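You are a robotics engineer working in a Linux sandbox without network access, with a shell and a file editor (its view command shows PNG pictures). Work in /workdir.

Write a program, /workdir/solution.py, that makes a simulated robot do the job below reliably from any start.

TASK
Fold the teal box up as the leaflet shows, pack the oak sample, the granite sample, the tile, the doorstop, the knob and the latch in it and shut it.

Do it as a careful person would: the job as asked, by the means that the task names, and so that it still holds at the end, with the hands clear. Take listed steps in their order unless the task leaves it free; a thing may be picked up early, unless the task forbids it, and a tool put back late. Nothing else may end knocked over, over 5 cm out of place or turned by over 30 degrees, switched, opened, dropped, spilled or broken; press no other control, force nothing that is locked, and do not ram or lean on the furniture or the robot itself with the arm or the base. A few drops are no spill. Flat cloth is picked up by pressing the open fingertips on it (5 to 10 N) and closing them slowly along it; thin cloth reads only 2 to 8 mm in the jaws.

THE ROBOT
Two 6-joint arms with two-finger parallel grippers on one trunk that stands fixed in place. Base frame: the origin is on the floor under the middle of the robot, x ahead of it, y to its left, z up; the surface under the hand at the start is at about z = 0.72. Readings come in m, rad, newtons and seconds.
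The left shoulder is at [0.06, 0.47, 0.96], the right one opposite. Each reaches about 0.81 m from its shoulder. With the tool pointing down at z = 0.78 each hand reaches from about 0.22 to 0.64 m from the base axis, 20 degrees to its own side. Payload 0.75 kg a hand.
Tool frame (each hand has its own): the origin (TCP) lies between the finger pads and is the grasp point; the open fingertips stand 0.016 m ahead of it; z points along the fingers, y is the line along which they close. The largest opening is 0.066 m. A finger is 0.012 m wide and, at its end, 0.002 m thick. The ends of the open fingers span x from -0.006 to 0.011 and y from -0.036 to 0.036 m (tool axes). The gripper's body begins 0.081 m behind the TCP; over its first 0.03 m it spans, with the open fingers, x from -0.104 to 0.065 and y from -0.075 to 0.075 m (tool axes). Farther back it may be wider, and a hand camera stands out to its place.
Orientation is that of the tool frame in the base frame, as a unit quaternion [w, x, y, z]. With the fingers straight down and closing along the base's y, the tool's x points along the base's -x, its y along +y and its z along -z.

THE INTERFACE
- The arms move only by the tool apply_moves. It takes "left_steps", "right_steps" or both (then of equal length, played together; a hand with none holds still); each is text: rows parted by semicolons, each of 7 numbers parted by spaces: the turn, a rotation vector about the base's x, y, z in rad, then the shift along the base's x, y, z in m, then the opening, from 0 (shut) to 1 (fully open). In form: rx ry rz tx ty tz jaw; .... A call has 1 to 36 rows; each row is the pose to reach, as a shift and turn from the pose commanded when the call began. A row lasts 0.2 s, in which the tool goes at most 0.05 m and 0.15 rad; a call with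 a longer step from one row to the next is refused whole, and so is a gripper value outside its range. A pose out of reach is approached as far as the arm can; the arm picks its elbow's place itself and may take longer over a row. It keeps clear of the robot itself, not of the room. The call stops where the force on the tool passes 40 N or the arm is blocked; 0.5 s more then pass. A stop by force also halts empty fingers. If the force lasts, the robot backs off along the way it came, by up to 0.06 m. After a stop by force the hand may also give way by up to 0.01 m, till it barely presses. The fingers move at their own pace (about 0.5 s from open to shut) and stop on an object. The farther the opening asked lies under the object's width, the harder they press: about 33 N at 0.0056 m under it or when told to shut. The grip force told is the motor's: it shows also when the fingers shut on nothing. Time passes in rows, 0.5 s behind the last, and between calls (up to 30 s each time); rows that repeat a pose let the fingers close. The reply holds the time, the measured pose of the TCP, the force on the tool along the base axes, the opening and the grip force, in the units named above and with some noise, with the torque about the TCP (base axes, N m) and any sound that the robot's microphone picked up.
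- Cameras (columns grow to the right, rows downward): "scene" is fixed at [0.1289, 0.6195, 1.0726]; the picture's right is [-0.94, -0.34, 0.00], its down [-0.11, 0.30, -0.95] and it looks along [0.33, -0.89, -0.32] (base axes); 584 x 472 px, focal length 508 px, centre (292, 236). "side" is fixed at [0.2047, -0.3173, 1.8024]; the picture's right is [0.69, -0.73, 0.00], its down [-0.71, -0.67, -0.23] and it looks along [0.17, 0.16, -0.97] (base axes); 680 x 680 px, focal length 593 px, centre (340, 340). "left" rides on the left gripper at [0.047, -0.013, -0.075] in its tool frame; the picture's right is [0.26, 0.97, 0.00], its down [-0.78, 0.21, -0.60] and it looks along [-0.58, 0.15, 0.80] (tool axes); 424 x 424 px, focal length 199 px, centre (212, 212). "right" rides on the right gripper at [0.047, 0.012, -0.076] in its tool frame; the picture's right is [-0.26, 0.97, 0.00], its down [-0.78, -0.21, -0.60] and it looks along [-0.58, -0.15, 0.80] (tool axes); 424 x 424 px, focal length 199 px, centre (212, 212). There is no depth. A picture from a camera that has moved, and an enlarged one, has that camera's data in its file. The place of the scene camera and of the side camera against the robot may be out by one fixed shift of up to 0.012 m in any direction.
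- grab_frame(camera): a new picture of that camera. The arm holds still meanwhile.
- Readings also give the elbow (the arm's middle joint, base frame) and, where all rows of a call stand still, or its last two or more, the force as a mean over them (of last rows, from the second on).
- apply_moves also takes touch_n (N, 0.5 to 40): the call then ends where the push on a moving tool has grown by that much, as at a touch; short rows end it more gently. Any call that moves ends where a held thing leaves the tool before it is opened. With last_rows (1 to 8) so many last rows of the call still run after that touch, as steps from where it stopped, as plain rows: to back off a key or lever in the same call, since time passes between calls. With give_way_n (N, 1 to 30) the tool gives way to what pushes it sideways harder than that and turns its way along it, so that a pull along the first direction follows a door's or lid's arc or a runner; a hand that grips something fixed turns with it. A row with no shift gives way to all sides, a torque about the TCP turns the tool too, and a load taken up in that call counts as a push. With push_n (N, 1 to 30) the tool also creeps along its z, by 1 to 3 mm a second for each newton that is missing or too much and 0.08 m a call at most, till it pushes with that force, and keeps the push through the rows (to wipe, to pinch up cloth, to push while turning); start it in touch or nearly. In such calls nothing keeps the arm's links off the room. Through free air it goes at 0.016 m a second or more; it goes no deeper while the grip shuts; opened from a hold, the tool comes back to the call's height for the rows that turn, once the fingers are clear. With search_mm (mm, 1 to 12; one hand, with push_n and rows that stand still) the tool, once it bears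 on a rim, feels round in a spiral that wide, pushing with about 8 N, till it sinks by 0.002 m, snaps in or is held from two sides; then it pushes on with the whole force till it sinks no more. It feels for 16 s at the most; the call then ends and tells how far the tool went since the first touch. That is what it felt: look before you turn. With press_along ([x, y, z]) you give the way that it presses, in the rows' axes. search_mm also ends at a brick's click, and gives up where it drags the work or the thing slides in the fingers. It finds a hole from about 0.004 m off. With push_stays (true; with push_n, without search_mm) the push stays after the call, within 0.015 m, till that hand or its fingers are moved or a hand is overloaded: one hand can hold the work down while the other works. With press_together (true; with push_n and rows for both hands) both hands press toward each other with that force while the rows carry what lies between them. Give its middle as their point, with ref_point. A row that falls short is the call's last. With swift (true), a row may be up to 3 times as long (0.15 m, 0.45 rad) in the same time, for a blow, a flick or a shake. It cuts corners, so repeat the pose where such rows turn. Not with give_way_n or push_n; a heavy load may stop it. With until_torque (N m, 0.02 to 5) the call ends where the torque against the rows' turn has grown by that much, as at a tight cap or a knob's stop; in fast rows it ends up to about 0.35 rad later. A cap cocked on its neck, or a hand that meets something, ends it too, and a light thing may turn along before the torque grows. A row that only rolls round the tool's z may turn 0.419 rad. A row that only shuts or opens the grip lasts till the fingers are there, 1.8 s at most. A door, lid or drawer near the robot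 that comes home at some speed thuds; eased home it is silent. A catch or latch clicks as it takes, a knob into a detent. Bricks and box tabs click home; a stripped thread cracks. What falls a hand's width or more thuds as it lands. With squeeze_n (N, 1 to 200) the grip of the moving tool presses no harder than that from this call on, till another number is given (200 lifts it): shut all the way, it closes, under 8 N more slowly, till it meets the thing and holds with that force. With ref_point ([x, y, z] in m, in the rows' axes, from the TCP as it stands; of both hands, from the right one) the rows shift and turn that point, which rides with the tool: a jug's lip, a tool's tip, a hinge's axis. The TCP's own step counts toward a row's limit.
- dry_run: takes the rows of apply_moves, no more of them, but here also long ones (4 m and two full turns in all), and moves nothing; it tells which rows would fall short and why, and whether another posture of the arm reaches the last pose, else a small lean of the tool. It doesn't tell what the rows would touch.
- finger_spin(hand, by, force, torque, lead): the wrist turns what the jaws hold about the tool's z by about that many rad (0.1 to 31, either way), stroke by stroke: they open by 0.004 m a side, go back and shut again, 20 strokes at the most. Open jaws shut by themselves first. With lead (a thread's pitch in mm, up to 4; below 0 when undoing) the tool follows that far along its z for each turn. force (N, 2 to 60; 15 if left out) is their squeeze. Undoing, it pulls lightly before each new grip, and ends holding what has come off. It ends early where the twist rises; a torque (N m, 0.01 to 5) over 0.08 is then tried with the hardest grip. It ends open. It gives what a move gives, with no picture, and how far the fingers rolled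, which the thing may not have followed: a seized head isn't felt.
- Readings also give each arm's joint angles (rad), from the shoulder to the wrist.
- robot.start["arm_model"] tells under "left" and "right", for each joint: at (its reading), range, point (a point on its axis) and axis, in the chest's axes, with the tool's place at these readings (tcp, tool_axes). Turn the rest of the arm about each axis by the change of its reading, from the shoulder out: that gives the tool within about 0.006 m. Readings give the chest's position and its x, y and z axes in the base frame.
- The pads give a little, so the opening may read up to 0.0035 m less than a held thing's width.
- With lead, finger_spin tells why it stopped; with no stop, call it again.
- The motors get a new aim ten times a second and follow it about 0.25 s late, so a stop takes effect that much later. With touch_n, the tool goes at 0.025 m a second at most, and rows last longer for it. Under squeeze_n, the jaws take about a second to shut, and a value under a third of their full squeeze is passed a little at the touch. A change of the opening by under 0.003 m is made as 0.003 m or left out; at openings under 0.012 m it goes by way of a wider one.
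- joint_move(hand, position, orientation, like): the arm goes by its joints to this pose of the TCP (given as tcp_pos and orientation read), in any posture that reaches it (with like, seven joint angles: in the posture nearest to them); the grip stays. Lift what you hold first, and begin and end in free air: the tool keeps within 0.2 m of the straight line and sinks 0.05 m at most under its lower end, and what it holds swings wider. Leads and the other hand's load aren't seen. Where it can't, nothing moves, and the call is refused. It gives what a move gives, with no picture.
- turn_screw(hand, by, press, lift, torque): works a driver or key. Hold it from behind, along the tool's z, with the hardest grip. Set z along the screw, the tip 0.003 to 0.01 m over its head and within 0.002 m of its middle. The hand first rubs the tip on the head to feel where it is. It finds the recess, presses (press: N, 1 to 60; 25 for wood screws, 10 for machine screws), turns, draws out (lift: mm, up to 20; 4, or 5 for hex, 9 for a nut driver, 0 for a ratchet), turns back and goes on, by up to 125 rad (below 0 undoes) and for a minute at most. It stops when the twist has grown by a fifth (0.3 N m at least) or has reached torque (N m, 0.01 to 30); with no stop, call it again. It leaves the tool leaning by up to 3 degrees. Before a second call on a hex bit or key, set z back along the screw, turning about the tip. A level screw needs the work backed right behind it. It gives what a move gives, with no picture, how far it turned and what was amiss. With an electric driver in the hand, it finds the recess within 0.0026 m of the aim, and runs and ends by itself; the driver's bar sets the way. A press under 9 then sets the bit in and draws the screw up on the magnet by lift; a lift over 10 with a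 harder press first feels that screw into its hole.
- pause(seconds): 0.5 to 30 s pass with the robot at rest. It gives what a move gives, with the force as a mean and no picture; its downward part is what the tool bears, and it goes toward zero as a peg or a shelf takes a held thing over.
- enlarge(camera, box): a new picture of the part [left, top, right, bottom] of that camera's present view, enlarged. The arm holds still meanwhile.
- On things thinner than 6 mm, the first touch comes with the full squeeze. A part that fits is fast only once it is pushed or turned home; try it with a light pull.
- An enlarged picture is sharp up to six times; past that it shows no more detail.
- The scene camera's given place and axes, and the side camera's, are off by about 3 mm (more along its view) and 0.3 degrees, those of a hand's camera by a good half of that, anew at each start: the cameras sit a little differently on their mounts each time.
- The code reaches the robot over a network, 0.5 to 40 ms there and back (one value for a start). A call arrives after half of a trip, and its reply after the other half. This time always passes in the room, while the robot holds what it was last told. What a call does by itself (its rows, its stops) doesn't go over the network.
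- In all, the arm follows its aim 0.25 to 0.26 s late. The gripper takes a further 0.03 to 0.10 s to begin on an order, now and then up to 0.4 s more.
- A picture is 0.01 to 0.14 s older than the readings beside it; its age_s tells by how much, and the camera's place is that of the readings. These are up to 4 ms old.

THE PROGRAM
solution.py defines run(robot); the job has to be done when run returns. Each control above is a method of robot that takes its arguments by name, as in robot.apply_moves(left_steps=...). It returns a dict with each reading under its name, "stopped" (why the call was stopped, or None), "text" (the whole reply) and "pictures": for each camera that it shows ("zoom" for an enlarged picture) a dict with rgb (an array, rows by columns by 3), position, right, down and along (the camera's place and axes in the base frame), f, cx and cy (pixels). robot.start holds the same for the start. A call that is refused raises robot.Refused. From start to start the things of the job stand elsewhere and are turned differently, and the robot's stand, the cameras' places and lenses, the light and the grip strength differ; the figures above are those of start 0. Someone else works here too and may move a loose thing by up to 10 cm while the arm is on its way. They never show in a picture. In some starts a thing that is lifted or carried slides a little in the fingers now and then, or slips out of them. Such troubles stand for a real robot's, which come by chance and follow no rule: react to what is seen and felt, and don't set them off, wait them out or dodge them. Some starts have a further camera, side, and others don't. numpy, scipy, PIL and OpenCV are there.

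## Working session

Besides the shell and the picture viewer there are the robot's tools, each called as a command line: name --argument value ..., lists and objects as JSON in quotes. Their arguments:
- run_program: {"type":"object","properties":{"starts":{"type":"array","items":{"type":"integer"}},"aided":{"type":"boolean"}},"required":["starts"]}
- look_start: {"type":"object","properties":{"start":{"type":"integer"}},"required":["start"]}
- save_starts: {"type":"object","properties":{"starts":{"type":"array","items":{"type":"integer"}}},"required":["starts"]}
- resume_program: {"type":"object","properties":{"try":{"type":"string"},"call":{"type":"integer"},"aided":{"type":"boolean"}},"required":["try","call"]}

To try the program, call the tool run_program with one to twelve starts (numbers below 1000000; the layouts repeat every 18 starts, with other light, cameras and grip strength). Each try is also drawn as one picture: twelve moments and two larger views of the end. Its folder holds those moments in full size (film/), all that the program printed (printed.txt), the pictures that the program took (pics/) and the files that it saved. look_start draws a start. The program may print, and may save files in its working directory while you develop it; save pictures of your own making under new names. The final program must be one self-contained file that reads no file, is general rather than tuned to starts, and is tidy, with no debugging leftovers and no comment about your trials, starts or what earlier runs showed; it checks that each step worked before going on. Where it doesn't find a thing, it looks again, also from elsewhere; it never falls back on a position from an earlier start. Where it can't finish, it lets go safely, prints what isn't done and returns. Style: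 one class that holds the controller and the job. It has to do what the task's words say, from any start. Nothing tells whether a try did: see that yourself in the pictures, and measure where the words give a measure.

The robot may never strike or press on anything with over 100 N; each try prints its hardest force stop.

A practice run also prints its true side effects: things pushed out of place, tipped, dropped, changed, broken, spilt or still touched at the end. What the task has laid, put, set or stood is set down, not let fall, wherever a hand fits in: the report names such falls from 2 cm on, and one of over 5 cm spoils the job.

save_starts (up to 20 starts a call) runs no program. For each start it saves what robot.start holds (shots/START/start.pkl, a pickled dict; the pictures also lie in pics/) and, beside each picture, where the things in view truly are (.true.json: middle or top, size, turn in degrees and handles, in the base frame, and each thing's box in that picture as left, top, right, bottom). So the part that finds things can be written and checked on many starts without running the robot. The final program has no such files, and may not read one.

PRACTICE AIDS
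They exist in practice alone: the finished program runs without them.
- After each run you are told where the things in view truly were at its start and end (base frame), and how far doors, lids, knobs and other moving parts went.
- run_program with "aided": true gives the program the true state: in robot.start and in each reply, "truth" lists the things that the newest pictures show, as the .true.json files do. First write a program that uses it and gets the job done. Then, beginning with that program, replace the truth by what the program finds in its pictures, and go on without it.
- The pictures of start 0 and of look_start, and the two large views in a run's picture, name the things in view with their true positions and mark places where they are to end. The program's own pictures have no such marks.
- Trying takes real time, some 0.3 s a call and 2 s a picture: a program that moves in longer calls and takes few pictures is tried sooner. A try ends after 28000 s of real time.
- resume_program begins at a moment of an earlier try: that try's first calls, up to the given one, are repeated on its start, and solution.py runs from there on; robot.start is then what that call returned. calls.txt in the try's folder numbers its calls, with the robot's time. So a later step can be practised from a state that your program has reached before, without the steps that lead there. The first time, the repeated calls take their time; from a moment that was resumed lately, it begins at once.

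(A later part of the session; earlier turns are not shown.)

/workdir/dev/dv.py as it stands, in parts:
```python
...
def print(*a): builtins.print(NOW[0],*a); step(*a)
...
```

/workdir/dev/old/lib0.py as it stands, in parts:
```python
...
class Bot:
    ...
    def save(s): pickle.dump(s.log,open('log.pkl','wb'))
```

View /tmp/a.png

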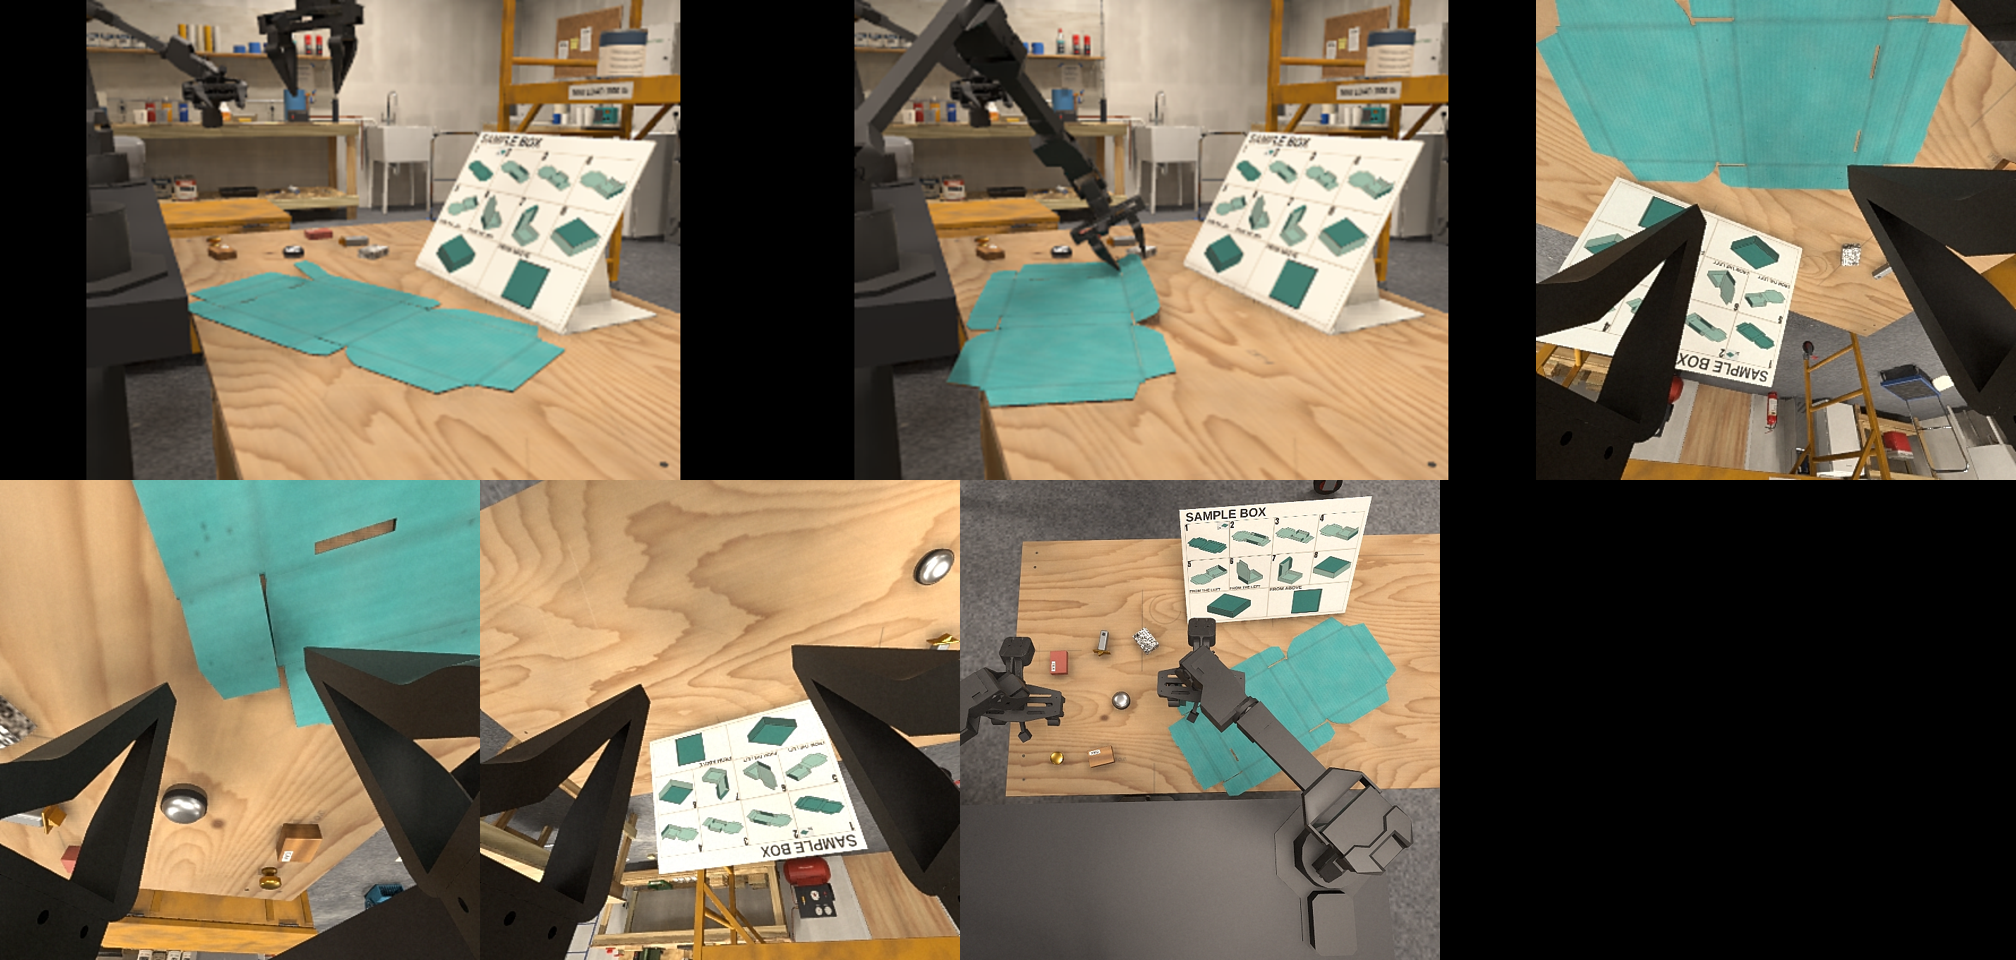

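```bash
cd /workdir; cat > solution.py <<'E'
def run(robot):
    print(robot.start['text'])
    for c in ('right','scene','side'):
        r=robot.grab_frame(camera=c)
    print(r['text'])
    print(r.get('truth'))
    robot.enlarge(camera='right', box=[90,100,330,260])
E
cat dev/mk; cat dev/dv.py | head -150
```

```text
#!/bin/bash
# mk final | mk dev [stop-steps] [run-number call]
cd /workdir/dev; CORE="g.py v.py w.py i.py c.py l.py j.py p.py s.py"
if [ "$1" = final ]; then cat $CORE r.py > ../solution.py
else cat $CORE dv.py > ../solution.py; echo "STOP='$2'" >> ../solution.py
  if [ -n "$3" ]; then echo "STATE='$(cat $(ls -d ../runs/$3* | head -1)/state_$4.txt)'" >> ../solution.py; else echo "STATE=None" >> ../solution.py; fi
fi
python3 -m py_compile ../solution.py


import pickle,base64,zlib,time,traceback,builtins
np.set_printoptions(precision=1, suppress=True, linewidth=200)
TN={'front wall':'front','wall top':'rim','inner wall':'inner','back wall':'back','lid':'lid','lid flap':'tuck'}
for a_,m_ in(('left','+'),('right','-')): TN.update({a_+' side':'side'+m_,a_+' front ear':'front ear'+m_,a_+' back ear':'back ear'+m_,a_+' lid wing':'wing'+m_})
def short(n): return n.replace('front e','fe').replace('back e','be').replace('ar','').replace('side','s').replace('wing','w')
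def S(a,k=0): return ' '.join(('%.'+str(k)+'f')%x for x in np.ravel(a)).replace('-0 ','0 ')
FULL=open('full.txt','w')
def log(*a): builtins.print(*a,file=FULL,flush=True)
STEPS=open('steps.txt','w')
def step(*a): builtins.print(*a,file=STEPS,flush=True); log(*a)
def print(*a): builtins.print(NOW[0],*a); step(*a)
NOW=[0]; import random; DICE=random.SystemRandom()
class Counting:
    def __init__(s,r,n): s.r=r; s.n=n; s.start=r.start; s.Refused=r.Refused
    def __getattr__(s,k):
        def f(**kw):
            out=getattr(s.r,k)(**kw); s.n+=1; return out
        return f
class Dev(BoxPacker):
    tb=None; rec=[]; stop_at=None; line=''; armed=False
    def read(s,r):
        super().read(r)
        if s.tb is None: s.tb={}; s.shown={}; s.tbox=None; s.tt={}
        for t in r.get('truth',[]) or []:
            t['t']=r.get('t')
            if 'now' in t: s.tb[TN[t['name'][9:]]]=t['now']
            elif t['name']=='teal box': s.tbox=t
            elif t['name'] in KINDS: s.tt[t['name']]=t
        for l in r.get('text','').split('\n'):
            if l.startswith('heard'): log('   !',l[:100]); s.line+=' <'+l[7:30]+'>'
        if r.get('stopped'): log('   STOP',r['stopped'])
        if 'out of reach' in r.get('text',''): log('   REACH',[l[:200] for l in r['text'].split('\n') if 'reach' in l],{h:S(a.q,2)+' want '+S(getattr(a,'want',0),2) for h,a in s.arms.items()})
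        s.t=r.get('t',0); s.F={h:r.get(h+'_force',(0,0,0)) for h in HANDS}
        return r
    def tplace(s): t=s.tbox; return vec(t['centre'][0]*1e3,t['centre'][1]*1e3,t['yaw']%360-180) if t else s.place
    def tthing(s,n): t=s.tt[n]; return vec(t['centre'][0]*1e3,t['centre'][1]*1e3,t.get('yaw',0))
    def changed(s):
        ch={short(n):v for n,v in s.tb.items() if abs(v-s.shown.get(n,0))>1.5}; s.shown.update({n:v for n,v in s.tb.items() if short(n) in ch})
        out=' '.join('%s %.0f'%x for x in ch.items())
        for n in s.packed:
            if n in s.tt and s.tt[n].get('t')==s.tbox.get('t'):
                p=apply(inverse(on_table(s.tplace())),vec(*s.tthing(n)[:2],0))[:2]
                if np.linalg.norm(p-s.shown.get(n,0))>3: s.shown[n]=p; out+=' %s(%s)'%(n[:4],S(p))
        return out
    def wrong(s,k=4): return ' '.join('%s %.0f/%.0f'%(short(n),s.bends[n],v) for n,v in s.tb.items() if abs(v-s.bends[n])>k)
    def note(s,text,hand):
        a=s.arms[hand]; B=inverse(s.box); e=(B@s.hand(hand)-B@s.aim(hand))[:3,3]; d=B[:3,:3]@np.r_[(s.tplace()-s.place)[:2],0]
        log(f"    {s.robot.n} {hand[0]} {text} w{a.width:.1f} e[{S(e)}] F[{S(B[:3,:3]@s.F[hand])}] box[{S([d[0],d[1],s.tplace()[2]-s.place[2],s.tbox['tilt'] if s.tbox else 0])}]",s.changed())
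    def move(s,hand,*a,**k):
        try: super().move(hand,*a,**k)
        finally: s.note('move',hand)
        if 'FAULTS' in STOP and s.armed and DICE.random()<0.02:
            s.armed=False; f=[x for x in traceback.extract_stack() if x.name not in('move','perform','work','run','<module>')][-3:]
            raise Slip('TEST FAULT %d '%s.robot.n+' '.join('%s:%d'%(x.name,x.lineno) for x in f))
    def jaws(s,hand,width,*a,**k):
        if k.get('squeeze',99)<7: w=super().jaws(hand,width,*a,**k); s.note('jaws %d soft'%width,hand); return w
        w=super().jaws(hand,width,*a,**k); s.note('jaws %d'%width,hand)
        if width==0: s.line+=' w%.1f'%w
        return w
    def let_go(s): s.armed=False; super().let_go()
    def rim_grip(s,front,rim,out=1.3): return BoxPacker.rim_grip(front,rim,out+float((STOP+' OUT=0').split('OUT=')[1].split()[0]))
    def wait(s,t): super().wait(t); s.note('wait','right')
    def view(s,hand,part=None):
        v=super().view(hand,part); s.rec.append(dict(n=s.robot.n,hand=hand,q=v.q,zoom=part is not None,state=s.state(),tb=dict(s.tb),tplace=s.tplace(),tt={n:s.tthing(n) for n in s.tt},by=traceback.extract_stack()[-2].name)); return v
    def glance(s,hand):
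        p=s.place.copy()
        try: super().glance(hand)
        finally: log('   %d glance by[%s] err[%s]'%(s.robot.n,S(s.place-p,1),S(s.place-s.tplace(),1)),s.wrong(2.5))
    def spot(s,hand,name):
        p=s.things[name].copy(); r=super().spot(hand,name)
        e=r-s.tthing(name) if name in s.tt else r*0; e[2]=(e[2]+90)%180-90
        log('   %d spot %s by[%s] err[%s]'%(s.robot.n,name,S(r-p,1),S(e,1))); s.line+=' %s:%s[%s]'%(name[:4],hand[0],S(e[:2 if KINDS[name].round else 3])); return r
    def survey(s,expected=None):
        p=s.place.copy(); MATCH.clear(); s.rec.append(dict(survey=expected,state=s.state()))
        try: super().survey(expected)
        finally:
            e=s.place-s.tplace(); log('   %d survey at[%s] by[%s] err[%s] agree[%s]'%(s.robot.n,S(s.place),S(s.place-p),S(e,1),S(MATCH,2)),s.wrong(2.5))
            if np.abs(e).max()>3 or s.wrong(7) or len(MATCH)>2: s.line+=' (%d err[%s] %s a[%s])'%(s.robot.n,S(e),s.wrong(7),S(MATCH,2))
    def place_from(s,hand):
        p=super().place_from(hand); log('   place_from',S(p-s.place,1),S(p-s.tplace(),1)); return p
    def slide(s,p):
        super().slide(p); s.line+=' >[%s]'%S(s.place)
    def look_for_things(s,*a):
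        try: return super().look_for_things(*a)
        finally:
            out=[]
            for n,p in s.thing_places().items():
                e=p-s.tthing(n) if n in s.tt else p*0; e[2]=(e[2]+90)%180-90; out.append('%s[%s]'%(n[:4],S(e[:2 if KINDS[n].round else 3])))
            s.line+=' things '+' '.join(out)
    def get_ready(s):
        if STATE:
            s.__dict__.update(pickle.loads(zlib.decompress(base64.b64decode(STATE)))); s.robot.n=s.calls; s.rec=[]
            if 'MID' in STOP:
                s.tb=None; s.read(s.robot.start); s.read(s.robot.grab_frame(camera='scene')); s.place=s.tplace()
                for n in s.things:
                    if n in s.tt: s.things[n]=s.tthing(n)
                for h in HANDS: s.lose_track(h); s.arms[h].jaw=0 if s.arms[h].width<10 else s.arms[h].width
                s.let_go(); s.survey({'side-':82,'front ear-':89,'back ear-':89}); print('mid',s.place,s.wrong(0))
            if 'FRESH' in STOP:
                s.tb=None; s.read(s.robot.start)
                for h in HANDS: s.lose_track(h); s.arms[h].jaw=s.arms[h].width
                s.survey({n:s.bends[n] for n in WINGS+('tuck','back','lid')}); print('fresh',s.place,s.wrong(0))
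            return
        super().get_ready()
        step(s.robot.n,'ready [%s] err[%s] leaflet[%s]'%(S(s.place),S(s.place-s.tplace(),1),S(s.leaflet[:2,3])),s.line)
    def perform(s,action,args,bends):
        s.calls=NOW[0]=s.robot.n; s.line=''; before=dict(s.tb or s.bends); est=dict(s.bends)
        keep={k:v for k,v in s.__dict__.items() if k not in('robot','rec')}
        open('state_%d.txt'%s.calls,'wb').write(base64.b64encode(zlib.compress(pickle.dumps(keep))))
        name=action.__name__+' '+','.join(map(short,args))
        if action.__name__ in STOP: raise SystemExit
        log('==',s.calls,name); s.armed=True
        try: super().perform(action,args,bends)
        finally:
            now=s.tb or s.bends
            step(s.calls,name+s.line,'|',' '.join('%s %.0f'%(short(n),v) for n,v in now.items() if abs(v-before.get(n,0))>3))
MATCH=[]; match0=match
def match(*a):
    r=match0(*a); MATCH.append(r.agreement); return r
def run(robot):
    b=Dev(Counting(robot,0)); b.stop_at=STOP
    try: b.work()
    except SystemExit: pass
    finally:
        pickle.dump(dict(rec=b.rec,fingers={h:getattr(a,'fingers',None) for h,a in b.arms.items()}),open('log.pkl','wb'))
        print('END calls',b.robot.n,'t %.0f cpu %.0f'%(b.t,time.process_time()),{n[:4]:S(apply(inverse(on_table(b.tplace())),vec(*b.tthing(n)[:2],b.tt[n]['centre'][2]*1e3))) for n in b.tt if n in b.packed},' '.join('%s %.0f'%(short(n),b.tb.get(n,0)) for n in('front','back','lid','tuck','wing+','wing-')))
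```

resume_program --try "115_start207" --call 81

```text
start 207: the program ran to its end; ended at 173 s after 4 calls; force stops 0; side effects: sb box front is still touched; sb box left front ear is still touched; picture: runs/116_start207/film.png
truly, at the start (base frame, m): teal box middle [0.384, -0.353, 0.721], turned -151.0 degrees; oak sample middle [0.293, 0.035, 0.729], turned 102.0 degrees; teal box inside top [0.385, -0.355, 0.723], turned -151.0 degrees; granite sample middle [0.595, -0.075, 0.729], turned 37.0 degrees; tile middle [0.54, 0.15, 0.729], turned -178.0 degrees; doorstop middle [0.435, -0.013, 0.731], turned 130.0 degrees; knob middle [0.291, 0.142, 0.731], turned 3.0 degrees; latch middle [0.59, 0.037, 0.73], turned 172.0 degrees; teal box front wall middle [0.323, -0.243, 0.721], turned to -0.0 degrees (shut 90.0, open 0.0); teal box wall top middle [0.309, -0.219, 0.721], turned to -0.0 degrees (shut 90.0, open 0.0); teal box inner wall middle [0.296, -0.195, 0.721], turned to 0.0 degrees (shut 90.0, open 0.0); teal box left front ear middle [0.428, -0.183, 0.721], turned to -0.0 degrees (shut 90.0, open 0.0); teal box left side middle [0.49, -0.294, 0.721], turned to 0.0 degrees (shut 90.0, open 0.0); teal box right front ear middle [0.216, -0.301, 0.721], turned to -0.0 degrees (shut 90.0, open 0.0); teal box right side middle [0.278, -0.412, 0.721], turned to 0.0 degrees (shut 90.0, open 0.0); teal box back wall middle [0.446, -0.464, 0.721], turned to -0.0 degrees (shut 90.0, open 0.0)
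truly, at the end (base frame, m): teal box middle [0.352, -0.28, 0.754], turned 168.0 degrees; oak sample middle [0.293, 0.035, 0.729], turned 102.0 degrees; teal box inside top [0.352, -0.282, 0.755], turned 168.0 degrees; granite sample middle [0.595, -0.075, 0.729], turned 37.0 degrees; tile middle [0.54, 0.15, 0.729], turned -178.0 degrees; doorstop middle [0.435, -0.013, 0.731], turned 130.0 degrees; knob middle [0.291, 0.142, 0.731], turned 3.0 degrees; latch middle [0.59, 0.037, 0.73], turned 172.0 degrees; teal box left front ear middle [0.489, -0.183, 0.793], turned to 14.0 degrees (shut 90.0, open 0.0); teal box front wall middle [0.378, -0.157, 0.765], turned to -3.1 degrees (shut 90.0, open 0.0); teal box wall top middle [0.384, -0.13, 0.766], turned to 1.0 degrees (shut 90.0, open 0.0); teal box inner wall middle [0.389, -0.103, 0.768], turned to 0.5 degrees (shut 90.0, open 0.0); teal box left side middle [0.467, -0.306, 0.775], turned to 23.1 degrees (shut 90.0, open 0.0); teal box right front ear middle [0.26, -0.131, 0.756], turned to 0.0 degrees (shut 90.0, open 0.0); teal box left back ear middle [0.441, -0.429, 0.762], turned to 0.1 degrees (shut 90.0, open 0.0); teal box right side middle [0.234, -0.255, 0.743], turned to 1.2 degrees (shut 90.0, open 0.0)
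truly, parts that move: teal box front wall turns from 90 (shut) to 0 (open) degrees: -0 at the start, -3.1 to -0 on the way, -3.1 at the end; teal box wall top turns from 90 (shut) to 0 (open) degrees: -0 at the start, -0 to 1 on the way, 1 at the end; teal box inner wall turns from 90 (shut) to 0 (open) degrees: 0 at the start, 0 to 0.5 on the way, 0.5 at the end; teal box left front ear turns from 90 (shut) to 0 (open) degrees: -0 at the start, -0 to 50.6 on the way, 14 at the end; teal box left side turns from 90 (shut) to 0 (open) degrees: 0 at the start, -0.1 to 56.2 on the way, 23.1 at the end; teal box right front ear turns from 90 (shut) to 0 (open) degrees: -0 at the start, -0 to -0 on the way, 0 at the end; teal box right side turns from 90 (shut) to 0 (open) degrees: 0 at the start, 0 to 1.2 on the way, 1.2 at the end; teal box back wall turns from 90 (shut) to 0 (open) degrees: -0 at the start, -0.1 to -0 on the way, -0 at the end
t: 172.6
left_tcp_pos: [0.3373, 0.1958, 1.033]
left_orientation: [0.352, 0.628, -0.568, 0.399]
left_force: [1.5, -0.5, -1.1]
left_ft_torque: [0.03, -0.02, -0.02]
left_width: 0.066
left_grip_force: 0.1
left_joint angles: [0.356, -0.157, 0.0, 2.236, 1.347, 0.967, 1.229]
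left_elbow: [0.0707, 0.4661, 1.266]
right_tcp_pos: [0.4932, -0.1723, 0.8028]
right_orientation: [0.143, -0.607, 0.759, -0.19]
right_force: [5.5, 4.8, -4.2]
right_ft_torque: [0.08, -0.13, 0.08]
right_width: 0.0583
right_grip_force: 0.3
right_joint angles: [0.75, 0.658, 0.0, 1.56, -0.609, 0.747, -0.18]
right_elbow: [0.2291, -0.3131, 1.1611]
right joints allow a turn about the tool's z of: [3.142, -2.793]
chest position: [-0.0001, 0.0002, 0.96]
chest axes: [[1.0, 0.0, 0.0], [0.0, 1.0, 0.0], [0.0, 0.0, 1.0]]
taken
None
```

```bash
cd /workdir; cp dev/final_g.py /tmp/keep.py; cat > dev/mont.py <<'E'
import sys
from PIL import Image
ims=[Image.open(f).convert('RGB') for f in sys.argv[2:]]; n=int(sys.argv[1]); H=1500//n if n>2 else 600
ims=[i.resize((int(i.width*H/i.height),H)) for i in ims]
rows=[ims[i:i+n] for i in range(0,len(ims),n)]
o=Image.new('RGB',(max(sum(i.width for i in r) for r in rows),H*len(rows)))
for k,r in enumerate(rows):
    x=0
    for i in r: o.paste(i,(x,H*k)); x+=i.width
o.save('/tmp/a.png')
E
ls runs/116_start207/pics | tail -12; python3 dev/mont.py 3 $(ls runs/116_start207/pics/*.png | tail -4 | grep -v side); cat dev/l.py
```

```text
103_right.json
103_right.png
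104_scene.json
104_scene.png
105_side.json
105_side.png
106_zoom.json
106_zoom.png

    # ------------------------------------------------------------ looking
    def state(self):
        return np.r_[self.place, [self.bends[name] for name in NAMES], self.arms['left'].errors, self.arms['right'].errors]

    def adopt(self, state):
        self.place, self.bends = state[PLACE], dict(zip(NAMES, np.clip(state[BENDS], -10, 102)))
        if self.bends['front'] > 75:  # the front wall stays upright only when it is rolled in
            self.bends.update(LOCKED, **{'front ear+': 90.0, 'front ear-': 90.0})

    def view(self, hand, part=None):
        """A picture by a hand's camera, or an enlarged one of a part of its view."""
        reply = self.robot.grab_frame(camera=hand) if part is None else self.robot.enlarge(camera=hand, box=part)
        view = make_view(self.read(reply)['pictures'][hand if part is None else 'zoom'], hand, self.arms[hand].q)
        set_camera(view, self.arms[hand].errors)
        return view

    def close_up(self, hand):
        """An enlarged picture of the part of a hand's view that holds the box."""
        arm = self.arms[hand]
        lens = SimpleNamespace(hand=hand, q=arm.q, **arm.lens)
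        set_camera(lens, arm.errors)
        pixels = project(lens, apply(self.box, rim_points(self.bends)))
        size = min(arm.fingers.shape)
        half = np.clip(np.ptp(pixels, axis=0).max() / 2 + 25, 40, size / 2)
        middle = np.clip((pixels.min(0) + pixels.max(0)) / 2, half, size - half)
        return self.view(hand, [int(value) for value in (*middle - half, *middle + half)])

    def point_at(self, hand, tips, target, across, rolls=ROLLS):
        """Hold an open hand at `tips`, pointing at a target; its jaws lie along the heading `across`."""
        along = (target - tips) / np.linalg.norm(target - tips)
        side = np.cross(turn('z', across)[:3, 0], along)
        side /= np.linalg.norm(side)
        frame = shift(*tips)
        frame[:3, :3] = np.c_[side, np.cross(along, side), along]
        if self.room(hand, frame[None], rolls) < 3:
            return False
        distance, angle = gap(self.hand(hand), frame @ self.arms[hand].roll)
        if distance > 30 or angle > 6 or self.arms[hand].width < OPEN - 2:
            self.approach(hand, [frame], OPEN, BASE, rolls)
        return True

    def watch(self, aside=0.0):
        """Hold the left hand well away on its own side, looking at the box."""
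        target = apply(self.box, vec(0, -220 if self.locked else -80, 20))
        for x, rolls in ((340 + aside, ROLLS[1:]), (380, ROLLS[1:]), (420, ROLLS)):
            if self.point_at('left', vec(x, max(self.place[1] + 430, 180), TABLE + 310), target, 0, rolls):
                return
        self.park('left')

    def overlook(self, hand, target, aside=0.0):
        """Hold a hand high over a point of the table, or as near there as it gets."""
        out = target[:2] + (aside - 30, 0) - SHOULDER[hand][:2]
        across = self.place[2] + (105 if hand == 'right' else 75)  # the cameras sit 15 degrees askew
        for reach in (460, 420, 380, 340):
            tips = SHOULDER[hand][:2] + out * min(1, reach / np.linalg.norm(out))
            if self.point_at(hand, vec(max(tips[0], 270), tips[1], TABLE + 330), vec(*target[:2], TABLE), across):
                return

    def survey(self, expected=None):
        """Look at the box with both hands, from elsewhere too if need be; the bends named may have changed so."""
        loose = expected or {}
        for aside, enough in ((0, 0.85), (90, 0.83), (-60, 0.76)):
            for hand in HANDS:
                self.rise(hand, max(self.height(), self.height(**loose)) + 45)
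            self.watch(aside)
            self.overlook('right', apply(self.box, vec(0, -50, 0)), aside)
            found = make_out([self.view('right'), self.view('left') if aside else self.close_up('left')], self.state(), loose)
            if found.agreement > enough:
                return self.adopt(found.state)
        raise Stuck('the box is not to be made out')

    def place_from(self, hand):
        """The box's place as one hand sees it from afar."""
        return match([self.close_up(hand)], self.state(), ('lid',), (24, 24, 6)).state[PLACE]

    def check_box(self, hand, held=0.0):
        """The state as one hand sees it from just over the work, past a thing of radius `held` that it holds."""
        view, guess, tips = self.view(hand), self.state(), self.hand(hand)[:3, 3]
        size = 1.3 * held * view.f / np.linalg.norm(tips - view.camera[:3, 3])
        cv2.circle(view.shows, project(view, tips).astype(int), int(size), 0, -1)
        spread = spreads((1.5, 1.5, 0.4), [name != 'floor' for name in NAMES], np.zeros(12))
        state = fit([view], guess, guess, spread, (8, 5, 3, 2, 2))[0]
        (fine, _), (rough, count) = (agreement([view], state_frames(state), slack) for slack in (3, 15))
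        if max(fine, rough) < (0.65 if count > 15 else 0.25):
            self.doubt(hand, 'box')
        return state

    def doubt(self, hand, name):
        """Call for a new look at everything; where that has led the hand back to the same view, the view is a poor one."""
        tips = self.hand(hand)[:3, 3]
        if all(np.linalg.norm(tips - spot) > 12 for spot in self.doubts):
            self.doubts.append(tips)
            raise Slip('the %s is not where it was' % name)

    def glance(self, hand):
        self.adopt(self.check_box(hand))

    def spot(self, hand, name):
        """Find a thing again in one hand's view; its turn is given nearest to the one known."""
        def seek():
            view = prepare(self.view(hand), self.arms[hand].fingers)
            return find_things([view], [name], self.table, known[:2] - 62, known[:2] + 62)

        known, near = self.things[name], self.aim(hand)
        found, farther = seek(), shift(z=25) @ near @ shift(-25, 0, -35)
        if not found and self.room(hand, farther[None], ROLLS[:1]) > 0:  # a finger may hide a part of it
            self.move(hand, farther, frame=BASE)
            found = seek()
            self.move(hand, near, frame=BASE)
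        if not found:
            self.doubt(hand, name)
        place, kind = found.get(name, known), KINDS[name]
        while abs(place[2] - known[2]) > 90:
            place[:2] += 2 * kind.hold * turn('z', place[2])[:2, 0]
            place[2] -= np.copysign(180, place[2] - known[2])
        if kind.round:
            place[2] = known[2]
        self.things[name] = place
        return place

    def views_round(self, place):
        """Slanting views of a place on the table, from as many sides as the hands get to."""
        target, views = vec(*place[:2], TABLE + 20), {}
        for hand, headings in (('left', (180, 120, 60, 0)), ('right', (0, -60, -120, 180))):
            self.park(HANDS[hand == 'left'])
            for heading, out in itertools.product(headings, (120, 50)):
                tips = target + apply(turn('z', heading), vec(out, 0, 165))
                if heading not in views and self.point_at(hand, tips, target, heading + 90):
                    views[heading] = prepare(self.view(hand), self.arms[hand].fingers)
        return list(views.values())

    def calibrate(self, hand):
        """Learn an arm's errors from pictures of the flat blank, taken in many postures."""
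        arm, views = self.arms[hand], []
        side = 1 if hand == 'left' else -1
        outline = apply(self.box, rim_points(self.bends))
        for i, (x, y, height, lean_x, lean_y) in enumerate(CALIBRATION_SPOTS):
            tips = vec(x, side * y, TABLE + height)
            ahead = tips + height * vec(lean_x, -side * lean_y, -1)
            target = outline[np.linalg.norm(outline - ahead, axis=1).argmin()].copy()
            target[2] = min(target[2], tips[2] - 0.7 * np.linalg.norm((target - tips)[:2]))
            if self.point_at(hand, tips, target, 90 * (i % 2), ROLLS[i // 2 % 2:][:1]) \
                    or self.point_at(hand, tips, target, 90 * (i % 2)):
                views.append(self.view(hand))
        grey = usual_grey(views)
        arm.lens, arm.fingers = dict(mount=views[0].mount, f=views[0].f, centre=views[0].centre), finger_mask(grey)
        return [prepare(view, arm.fingers) for view in views], mount_shift(views[0], grey)

    def learn_arms(self):
        """Find the blank and learn both arms' errors on it; gives the views, or none if they do not bear that out."""
        self.park('left')
        self.find_blank()
        prior = np.r_[self.place, np.zeros(len(self.state()) - 3)]
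        spread, views = spreads((50, 50, 20), 0, UNKNOWN_ARM), []
        for hand in ('right', 'left'):
            more, (mount, misfit) = self.calibrate(hand)
            self.park(hand)
            if misfit < 0.7 and np.abs(mount).max() < 12:
                prior[ERRORS[hand]][6:9], spread[ERRORS[hand]][6:9] = mount, 0.6
            views += more
            rough = fit(views, self.state(), prior, spread, (40, 30, 20, 12, 8, 5))[0]
            share = agreement(views, state_frames(rough))[0]
            state = fit(views, rough, prior, spread, (3, 2, 2))[0]
            if agreement(views, state_frames(state))[0] < share - 0.008:  # the finer fit has given up on a view
                state = fit(views, rough, prior, spread, (8, 5))[0]
            if agreement(more, state_frames(state), slack=5)[0] < 0.82:
                return None
            self.place = state[PLACE]
            for name, arm in self.arms.items():
                arm.errors = state[ERRORS[name]]
                arm.offset = arm.errors[:6]
        return views

    def get_ready(self):
        """Find the blank, the leaflet, the table and the things."""
        views = self.learn_arms() or self.learn_arms()
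        if not views:
            raise Stuck('the hands do not make out the blank')
        self.leaflet = on_table(find_leaflet([view for view in views if view.hand == 'right']))
        self.look_for_things(views)

    def find_blank(self):
        for y in (-250, -50, -450):
            self.point_at('right', vec(340, min(y, -150), TABLE + 340), vec(400, y, TABLE), 90)
            view = self.view('right')
            self.place = search_place([view], self.bends, vec(400, y + 50, 0), (200, 300, 80), (25, 25, 8))
            state = fit([view], self.state(), self.state(), spreads((100, 100, 30), 0, UNKNOWN_ARM), (25, 15, 8, 5, 3))[0]
            share, count = agreement([view], state_frames(state))
            if share > 0.85 and count > 80:
                self.place, self.arms['right'].errors = state[PLACE], state[ERRORS['right']]
                return
        raise Stuck('the blank is not to be seen')

    def look_for_things(self, earlier=()):
        """Look the tray and the table over, and again from elsewhere, till every thing has been found."""
        x, y, _ = self.place
        views, tray = [], [(('right', x - 40, y), ('right', x + 60, y))] * int(self.locked)
        for spots in (*tray, *SEARCH_SPOTS):
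            for hand, *target in spots:
                self.park(HANDS[hand == 'left'])
                self.overlook(hand, vec(*target))
                views.append(prepare(self.view(hand), self.arms[hand].fingers))
            if earlier:
                self.table = table_map([*earlier, *views])
            found = find_things([*earlier, *views], LOOKS, self.table, vec(150, min(y - 130, -450)), vec(800, 520))
            if len(found) == len(KINDS):
                break
        for name, place in found.items():
            self.note_place(name, place)
        missing = [name for name in KINDS if name not in self.thing_places()]
        for name, place in self.things.items():
            crowded = np.linalg.norm(self.obstacles(name)[:, :2] - place[:2], axis=1).min() < KINDS[name].radius
            if name not in found or name in self.unset and (crowded or self.in_tray(place)):
                if not self.look_round(name, name in found):
                    missing.append(name)
        if missing:
            raise Stuck('not to be seen: ' + ', '.join(missing))

    def look_round(self, name, seems_flat):
        """Find out from all sides how a thing lies near its last known place; tells whether it is there."""
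        others = {other: self.resting(other) for other in self.thing_places() if other != name}
        known, centre = self.things[name], vec(0, 0, KINDS[name].height / 2)
        middle = apply(self.lying(known), centre)
        for _ in range(2):
            around = middle
            score, frame = find_fallen(self.views_round(around), name, state_frames(self.state()), others, around)
            middle = apply(frame, centre)
            if np.linalg.norm(middle - around) < 75:
                break
        x, y, z = middle - apply(self.lying(known), centre)
        if score < 0.17 or seems_flat and np.hypot(x, y) < 14 and z < 5:
            return seems_flat
        self.things[name] = vec(*middle[:2], np.degrees(np.arctan2(frame[1, 0], frame[0, 0])))
        self.tilts[name] = inverse(self.lying(self.things[name])) @ frame
        return True
```

View /tmp/a.png

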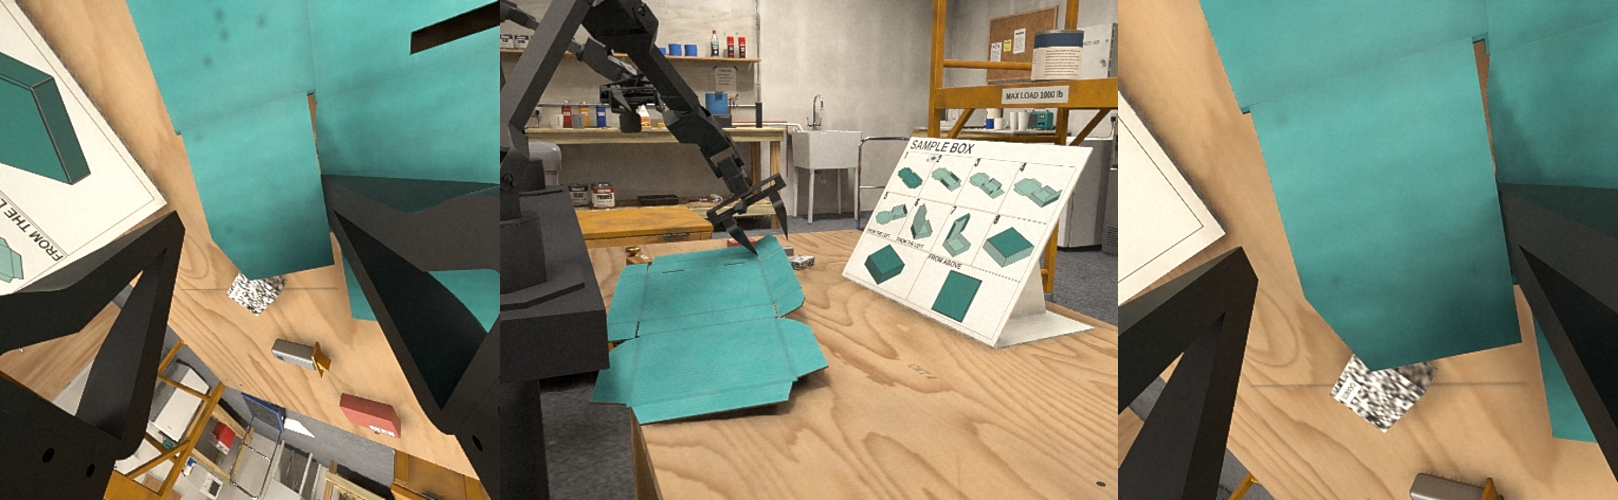

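resume_program --try "115_start207" --call 74

```text
start 207: the program ran to its end; ended at 156 s after 4 calls; force stops 0; side effects: sb box left front ear is still touched; picture: runs/117_start207/film.png
truly, at the start (base frame, m): teal box middle [0.384, -0.353, 0.721], turned -151.0 degrees; oak sample middle [0.293, 0.035, 0.729], turned 102.0 degrees; teal box inside top [0.385, -0.355, 0.723], turned -151.0 degrees; granite sample middle [0.595, -0.075, 0.729], turned 37.0 degrees; tile middle [0.54, 0.15, 0.729], turned -178.0 degrees; doorstop middle [0.435, -0.013, 0.731], turned 130.0 degrees; knob middle [0.291, 0.142, 0.731], turned 3.0 degrees; latch middle [0.59, 0.037, 0.73], turned 172.0 degrees; teal box front wall middle [0.323, -0.243, 0.721], turned to -0.0 degrees (shut 90.0, open 0.0); teal box wall top middle [0.309, -0.219, 0.721], turned to -0.0 degrees (shut 90.0, open 0.0); teal box inner wall middle [0.296, -0.195, 0.721], turned to 0.0 degrees (shut 90.0, open 0.0); teal box left front ear middle [0.428, -0.183, 0.721], turned to -0.0 degrees (shut 90.0, open 0.0); teal box left side middle [0.49, -0.294, 0.721], turned to 0.0 degrees (shut 90.0, open 0.0); teal box right front ear middle [0.216, -0.301, 0.721], turned to -0.0 degrees (shut 90.0, open 0.0); teal box right side middle [0.278, -0.412, 0.721], turned to 0.0 degrees (shut 90.0, open 0.0); teal box back wall middle [0.446, -0.464, 0.721], turned to -0.0 degrees (shut 90.0, open 0.0)
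truly, at the end (base frame, m): teal box middle [0.387, -0.356, 0.722], turned -152.0 degrees; oak sample middle [0.293, 0.035, 0.729], turned 102.0 degrees; teal box inside top [0.387, -0.358, 0.723], turned -152.0 degrees; granite sample middle [0.595, -0.075, 0.729], turned 37.0 degrees; tile middle [0.54, 0.15, 0.729], turned -178.0 degrees; doorstop middle [0.435, -0.013, 0.731], turned 130.0 degrees; knob middle [0.291, 0.142, 0.731], turned 3.0 degrees; latch middle [0.59, 0.037, 0.73], turned 172.0 degrees; teal box left front ear middle [0.433, -0.188, 0.732], turned to 20.8 degrees (shut 90.0, open 0.0); teal box front wall middle [0.326, -0.245, 0.722], turned to 0.0 degrees (shut 90.0, open 0.0); teal box wall top middle [0.313, -0.221, 0.722], turned to 0.1 degrees (shut 90.0, open 0.0); teal box inner wall middle [0.3, -0.197, 0.722], turned to -0.0 degrees (shut 90.0, open 0.0); teal box left side middle [0.493, -0.298, 0.722], turned to 0.8 degrees (shut 90.0, open 0.0); teal box right front ear middle [0.219, -0.302, 0.722], turned to 0.0 degrees (shut 90.0, open 0.0); teal box left back ear middle [0.553, -0.409, 0.722], turned to 0.0 degrees (shut 90.0, open 0.0); teal box right side middle [0.28, -0.414, 0.722], turned to -0.0 degrees (shut 90.0, open 0.0)
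truly, parts that move: teal box front wall turns from 90 (shut) to 0 (open) degrees: -0 at the start, -0 to -0 on the way, 0 at the end; teal box wall top turns from 90 (shut) to 0 (open) degrees: -0 at the start, -0 to 0.1 on the way, 0.1 at the end; teal box inner wall turns from 90 (shut) to 0 (open) degrees: 0 at the start, 0 to 0 on the way, -0 at the end; teal box left front ear turns from 90 (shut) to 0 (open) degrees: -0 at the start, -0 to 50.6 on the way, 20.8 at the end; teal box left side turns from 90 (shut) to 0 (open) degrees: 0 at the start, -0.1 to 0.8 on the way, 0.8 at the end; teal box right front ear turns from 90 (shut) to 0 (open) degrees: -0 at the start, -0 to -0 on the way, 0 at the end; teal box right side turns from 90 (shut) to 0 (open) degrees: 0 at the start, 0 to 0 on the way, -0 at the end; teal box back wall turns from 90 (shut) to 0 (open) degrees: -0 at the start, -0.1 to -0 on the way, -0 at the end
t: 155.7
left_tcp_pos: [0.3374, 0.1955, 1.0322]
left_orientation: [0.352, 0.628, -0.569, 0.397]
left_force: [2.2, -0.8, -1.3]
left_mean force: [1.68, -0.8, -0.8]
left_ft_torque: [0.05, -0.07, 0.0]
left_width: 0.066
left_grip_force: 0.0
left_joint angles: [0.356, -0.155, 0.0, 2.234, 1.347, 0.967, 1.229]
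left_elbow: [0.0721, 0.4661, 1.2661]
right_tcp_pos: [0.4289, -0.1774, 0.7386]
right_orientation: [-0.006, 0.872, -0.49, 0.0]
right_force: [-4.2, -2.1, 3.0]
right_mean force: [-3.92, -1.38, 3.64]
right_ft_torque: [0.04, -0.08, -0.07]
right_width: 0.0423
right_grip_force: 23.8
right_joint angles: [0.668, 0.744, 0.0, 1.566, 0.005, 0.82, -1.454]
right_elbow: [0.2541, -0.3172, 1.1399]
right joints allow a turn about the tool's z of: [4.538, -1.571]
chest position: [-0.0001, 0.0002, 0.96]
chest axes: [[1.0, 0.0, 0.0], [0.0, 1.0, 0.0], [0.0, 0.0, 1.0]]
taken
None
```

resume_program --try "115_start207" --call 78

```text
start 207: the program ran to its end; ended at 168 s after 4 calls; force stops 0; side effects: sb box front is still touched; sb box left front ear is still touched; picture: runs/118_start207/film.png
truly, at the start (base frame, m): teal box middle [0.384, -0.353, 0.721], turned -151.0 degrees; oak sample middle [0.293, 0.035, 0.729], turned 102.0 degrees; teal box inside top [0.385, -0.355, 0.723], turned -151.0 degrees; granite sample middle [0.595, -0.075, 0.729], turned 37.0 degrees; tile middle [0.54, 0.15, 0.729], turned -178.0 degrees; doorstop middle [0.435, -0.013, 0.731], turned 130.0 degrees; knob middle [0.291, 0.142, 0.731], turned 3.0 degrees; latch middle [0.59, 0.037, 0.73], turned 172.0 degrees; teal box front wall middle [0.323, -0.243, 0.721], turned to -0.0 degrees (shut 90.0, open 0.0); teal box wall top middle [0.309, -0.219, 0.721], turned to -0.0 degrees (shut 90.0, open 0.0); teal box inner wall middle [0.296, -0.195, 0.721], turned to 0.0 degrees (shut 90.0, open 0.0); teal box left front ear middle [0.428, -0.183, 0.721], turned to -0.0 degrees (shut 90.0, open 0.0); teal box left side middle [0.49, -0.294, 0.721], turned to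 0.0 degrees (shut 90.0, open 0.0); teal box right front ear middle [0.216, -0.301, 0.721], turned to -0.0 degrees (shut 90.0, open 0.0); teal box right side middle [0.278, -0.412, 0.721], turned to 0.0 degrees (shut 90.0, open 0.0); teal box back wall middle [0.446, -0.464, 0.721], turned to -0.0 degrees (shut 90.0, open 0.0)
truly, at the end (base frame, m): teal box middle [0.373, -0.283, 0.722], turned 164.0 degrees; oak sample middle [0.293, 0.035, 0.729], turned 102.0 degrees; teal box inside top [0.373, -0.285, 0.723], turned 164.0 degrees; granite sample middle [0.595, -0.075, 0.729], turned 37.0 degrees; tile middle [0.54, 0.15, 0.729], turned -178.0 degrees; doorstop middle [0.435, -0.013, 0.731], turned 130.0 degrees; knob middle [0.291, 0.142, 0.731], turned 3.0 degrees; latch middle [0.59, 0.037, 0.73], turned 172.0 degrees; teal box left front ear middle [0.507, -0.189, 0.746], turned to 15.6 degrees (shut 90.0, open 0.0); teal box front wall middle [0.407, -0.162, 0.721], turned to -0.0 degrees (shut 90.0, open 0.0); teal box wall top middle [0.415, -0.135, 0.722], turned to 0.5 degrees (shut 90.0, open 0.0); teal box inner wall middle [0.422, -0.108, 0.722], turned to 0.2 degrees (shut 90.0, open 0.0); teal box left side middle [0.479, -0.313, 0.742], turned to 56.2 degrees (shut 90.0, open 0.0); teal box right front ear middle [0.291, -0.128, 0.722], turned to 0.0 degrees (shut 90.0, open 0.0); teal box right side middle [0.257, -0.251, 0.722], turned to 1.2 degrees (shut 90.0, open 0.0); teal box left back ear middle [0.445, -0.434, 0.742], turned to 0.1 degrees (shut 90.0, open 0.0)
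truly, parts that move: teal box front wall turns from 90 (shut) to 0 (open) degrees: -0 at the start, -0.1 to -0 on the way, -0 at the end; teal box wall top turns from 90 (shut) to 0 (open) degrees: -0 at the start, -0 to 0.5 on the way, 0.5 at the end; teal box inner wall turns from 90 (shut) to 0 (open) degrees: 0 at the start, 0 to 0.2 on the way, 0.2 at the end; teal box left front ear turns from 90 (shut) to 0 (open) degrees: -0 at the start, -0 to 20.8 on the way, 15.6 at the end; teal box left side turns from 90 (shut) to 0 (open) degrees: 0 at the start, 0 to 56.2 on the way, 56.2 at the end; teal box right front ear turns from 90 (shut) to 0 (open) degrees: -0 at the start, -0 to -0 on the way, 0 at the end; teal box right side turns from 90 (shut) to 0 (open) degrees: 0 at the start, 0 to 1.2 on the way, 1.2 at the end; teal box back wall turns from 90 (shut) to 0 (open) degrees: -0 at the start, -0 to -0 on the way, -0 at the end
t: 167.6
left_tcp_pos: [0.3373, 0.1958, 1.0328]
left_orientation: [0.351, 0.629, -0.568, 0.399]
left_force: [1.7, -0.6, -1.1]
left_mean force: [1.21, -0.57, -0.63]
left_ft_torque: [0.04, -0.06, 0.01]
left_width: 0.066
left_grip_force: 0.0
left_joint angles: [0.356, -0.157, 0.0, 2.236, 1.347, 0.967, 1.229]
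left_elbow: [0.0711, 0.4661, 1.2661]
right_tcp_pos: [0.5001, -0.1789, 0.7478]
right_orientation: [0.273, -0.55, 0.696, -0.373]
right_force: [1.1, 0.0, 4.6]
right_mean force: [0.92, 0.36, 4.51]
right_ft_torque: [0.21, 0.23, -0.01]
right_width: 0.0423
right_grip_force: 23.7
right_joint angles: [0.871, 0.867, 0.0, 1.67, -1.51, 0.843, 0.768]
right_elbow: [0.2321, -0.2662, 1.1089]
chest position: [-0.0001, 0.0002, 0.96]
chest axes: [[1.0, 0.0, 0.0], [0.0, 1.0, 0.0], [0.0, 0.0, 1.0]]
taken
None
```

resume_program --try "115_start207" --call 79

```text
start 207: the program ran to its end; ended at 170 s after 4 calls; force stops 0; side effects: sb box left front ear is still touched; sb box front is still touched; picture: runs/119_start207/film.png
truly, at the start (base frame, m): teal box middle [0.384, -0.353, 0.721], turned -151.0 degrees; oak sample middle [0.293, 0.035, 0.729], turned 102.0 degrees; teal box inside top [0.385, -0.355, 0.723], turned -151.0 degrees; granite sample middle [0.595, -0.075, 0.729], turned 37.0 degrees; tile middle [0.54, 0.15, 0.729], turned -178.0 degrees; doorstop middle [0.435, -0.013, 0.731], turned 130.0 degrees; knob middle [0.291, 0.142, 0.731], turned 3.0 degrees; latch middle [0.59, 0.037, 0.73], turned 172.0 degrees; teal box front wall middle [0.323, -0.243, 0.721], turned to -0.0 degrees (shut 90.0, open 0.0); teal box wall top middle [0.309, -0.219, 0.721], turned to -0.0 degrees (shut 90.0, open 0.0); teal box inner wall middle [0.296, -0.195, 0.721], turned to 0.0 degrees (shut 90.0, open 0.0); teal box left front ear middle [0.428, -0.183, 0.721], turned to -0.0 degrees (shut 90.0, open 0.0); teal box left side middle [0.49, -0.294, 0.721], turned to 0.0 degrees (shut 90.0, open 0.0); teal box right front ear middle [0.216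, -0.301, 0.721], turned to -0.0 degrees (shut 90.0, open 0.0); teal box right side middle [0.278, -0.412, 0.721], turned to 0.0 degrees (shut 90.0, open 0.0); teal box back wall middle [0.446, -0.464, 0.721], turned to -0.0 degrees (shut 90.0, open 0.0)
truly, at the end (base frame, m): teal box middle [0.379, -0.289, 0.722], turned 165.0 degrees; oak sample middle [0.293, 0.035, 0.729], turned 102.0 degrees; teal box inside top [0.378, -0.291, 0.724], turned 165.0 degrees; granite sample middle [0.595, -0.075, 0.729], turned 37.0 degrees; tile middle [0.54, 0.15, 0.729], turned -178.0 degrees; doorstop middle [0.435, -0.013, 0.731], turned 130.0 degrees; knob middle [0.291, 0.142, 0.731], turned 3.0 degrees; latch middle [0.59, 0.037, 0.73], turned 172.0 degrees; teal box left front ear middle [0.523, -0.198, 0.741], turned to 14.5 degrees (shut 90.0, open 0.0); teal box front wall middle [0.412, -0.168, 0.722], turned to -1.6 degrees (shut 90.0, open 0.0); teal box wall top middle [0.42, -0.141, 0.722], turned to 0.6 degrees (shut 90.0, open 0.0); teal box inner wall middle [0.427, -0.114, 0.722], turned to 0.4 degrees (shut 90.0, open 0.0); teal box left side middle [0.493, -0.321, 0.734], turned to 27.7 degrees (shut 90.0, open 0.0); teal box right front ear middle [0.296, -0.135, 0.724], turned to 0.0 degrees (shut 90.0, open 0.0); teal box left back ear middle [0.46, -0.442, 0.733], turned to 0.1 degrees (shut 90.0, open 0.0); teal box right side middle [0.262, -0.257, 0.723], turned to 1.2 degrees (shut 90.0, open 0.0)
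truly, parts that move: teal box front wall turns from 90 (shut) to 0 (open) degrees: -0 at the start, -1.6 to -0 on the way, -1.6 at the end; teal box wall top turns from 90 (shut) to 0 (open) degrees: -0 at the start, -0 to 0.6 on the way, 0.6 at the end; teal box inner wall turns from 90 (shut) to 0 (open) degrees: 0 at the start, 0 to 0.4 on the way, 0.4 at the end; teal box left front ear turns from 90 (shut) to 0 (open) degrees: -0 at the start, -0 to 20.8 on the way, 14.5 at the end; teal box left side turns from 90 (shut) to 0 (open) degrees: 0 at the start, 0 to 56.2 on the way, 27.7 at the end; teal box right front ear turns from 90 (shut) to 0 (open) degrees: -0 at the start, -0 to -0 on the way, 0 at the end; teal box right side turns from 90 (shut) to 0 (open) degrees: 0 at the start, 0 to 1.2 on the way, 1.2 at the end; teal box back wall turns from 90 (shut) to 0 (open) degrees: -0 at the start, -0 to -0 on the way, -0 at the end
t: 169.5
left_tcp_pos: [0.3373, 0.1958, 1.0328]
left_orientation: [0.351, 0.629, -0.568, 0.399]
left_force: [1.6, -0.6, -1.1]
left_ft_torque: [0.03, -0.02, -0.02]
left_width: 0.066
left_grip_force: 0.1
left_joint angles: [0.356, -0.157, 0.0, 2.236, 1.347, 0.967, 1.229]
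left_elbow: [0.0707, 0.4661, 1.266]
right_tcp_pos: [0.5204, -0.1863, 0.7469]
right_orientation: [0.142, -0.604, 0.761, -0.19]
right_force: [-3.9, -3.5, 1.0]
right_ft_torque: [0.1, -0.11, 0.1]
right_width: 0.0423
right_grip_force: 23.6
right_joint angles: [0.691, 0.81, 0.0, 1.491, -0.658, 0.66, -0.161]
right_elbow: [0.2591, -0.3051, 1.1241]
right joints allow a turn about the tool's z of: [3.142, -2.793]
chest position: [-0.0001, 0.0002, 0.96]
chest axes: [[1.0, 0.0, 0.0], [0.0, 1.0, 0.0], [0.0, 0.0, 1.0]]
taken
None
```

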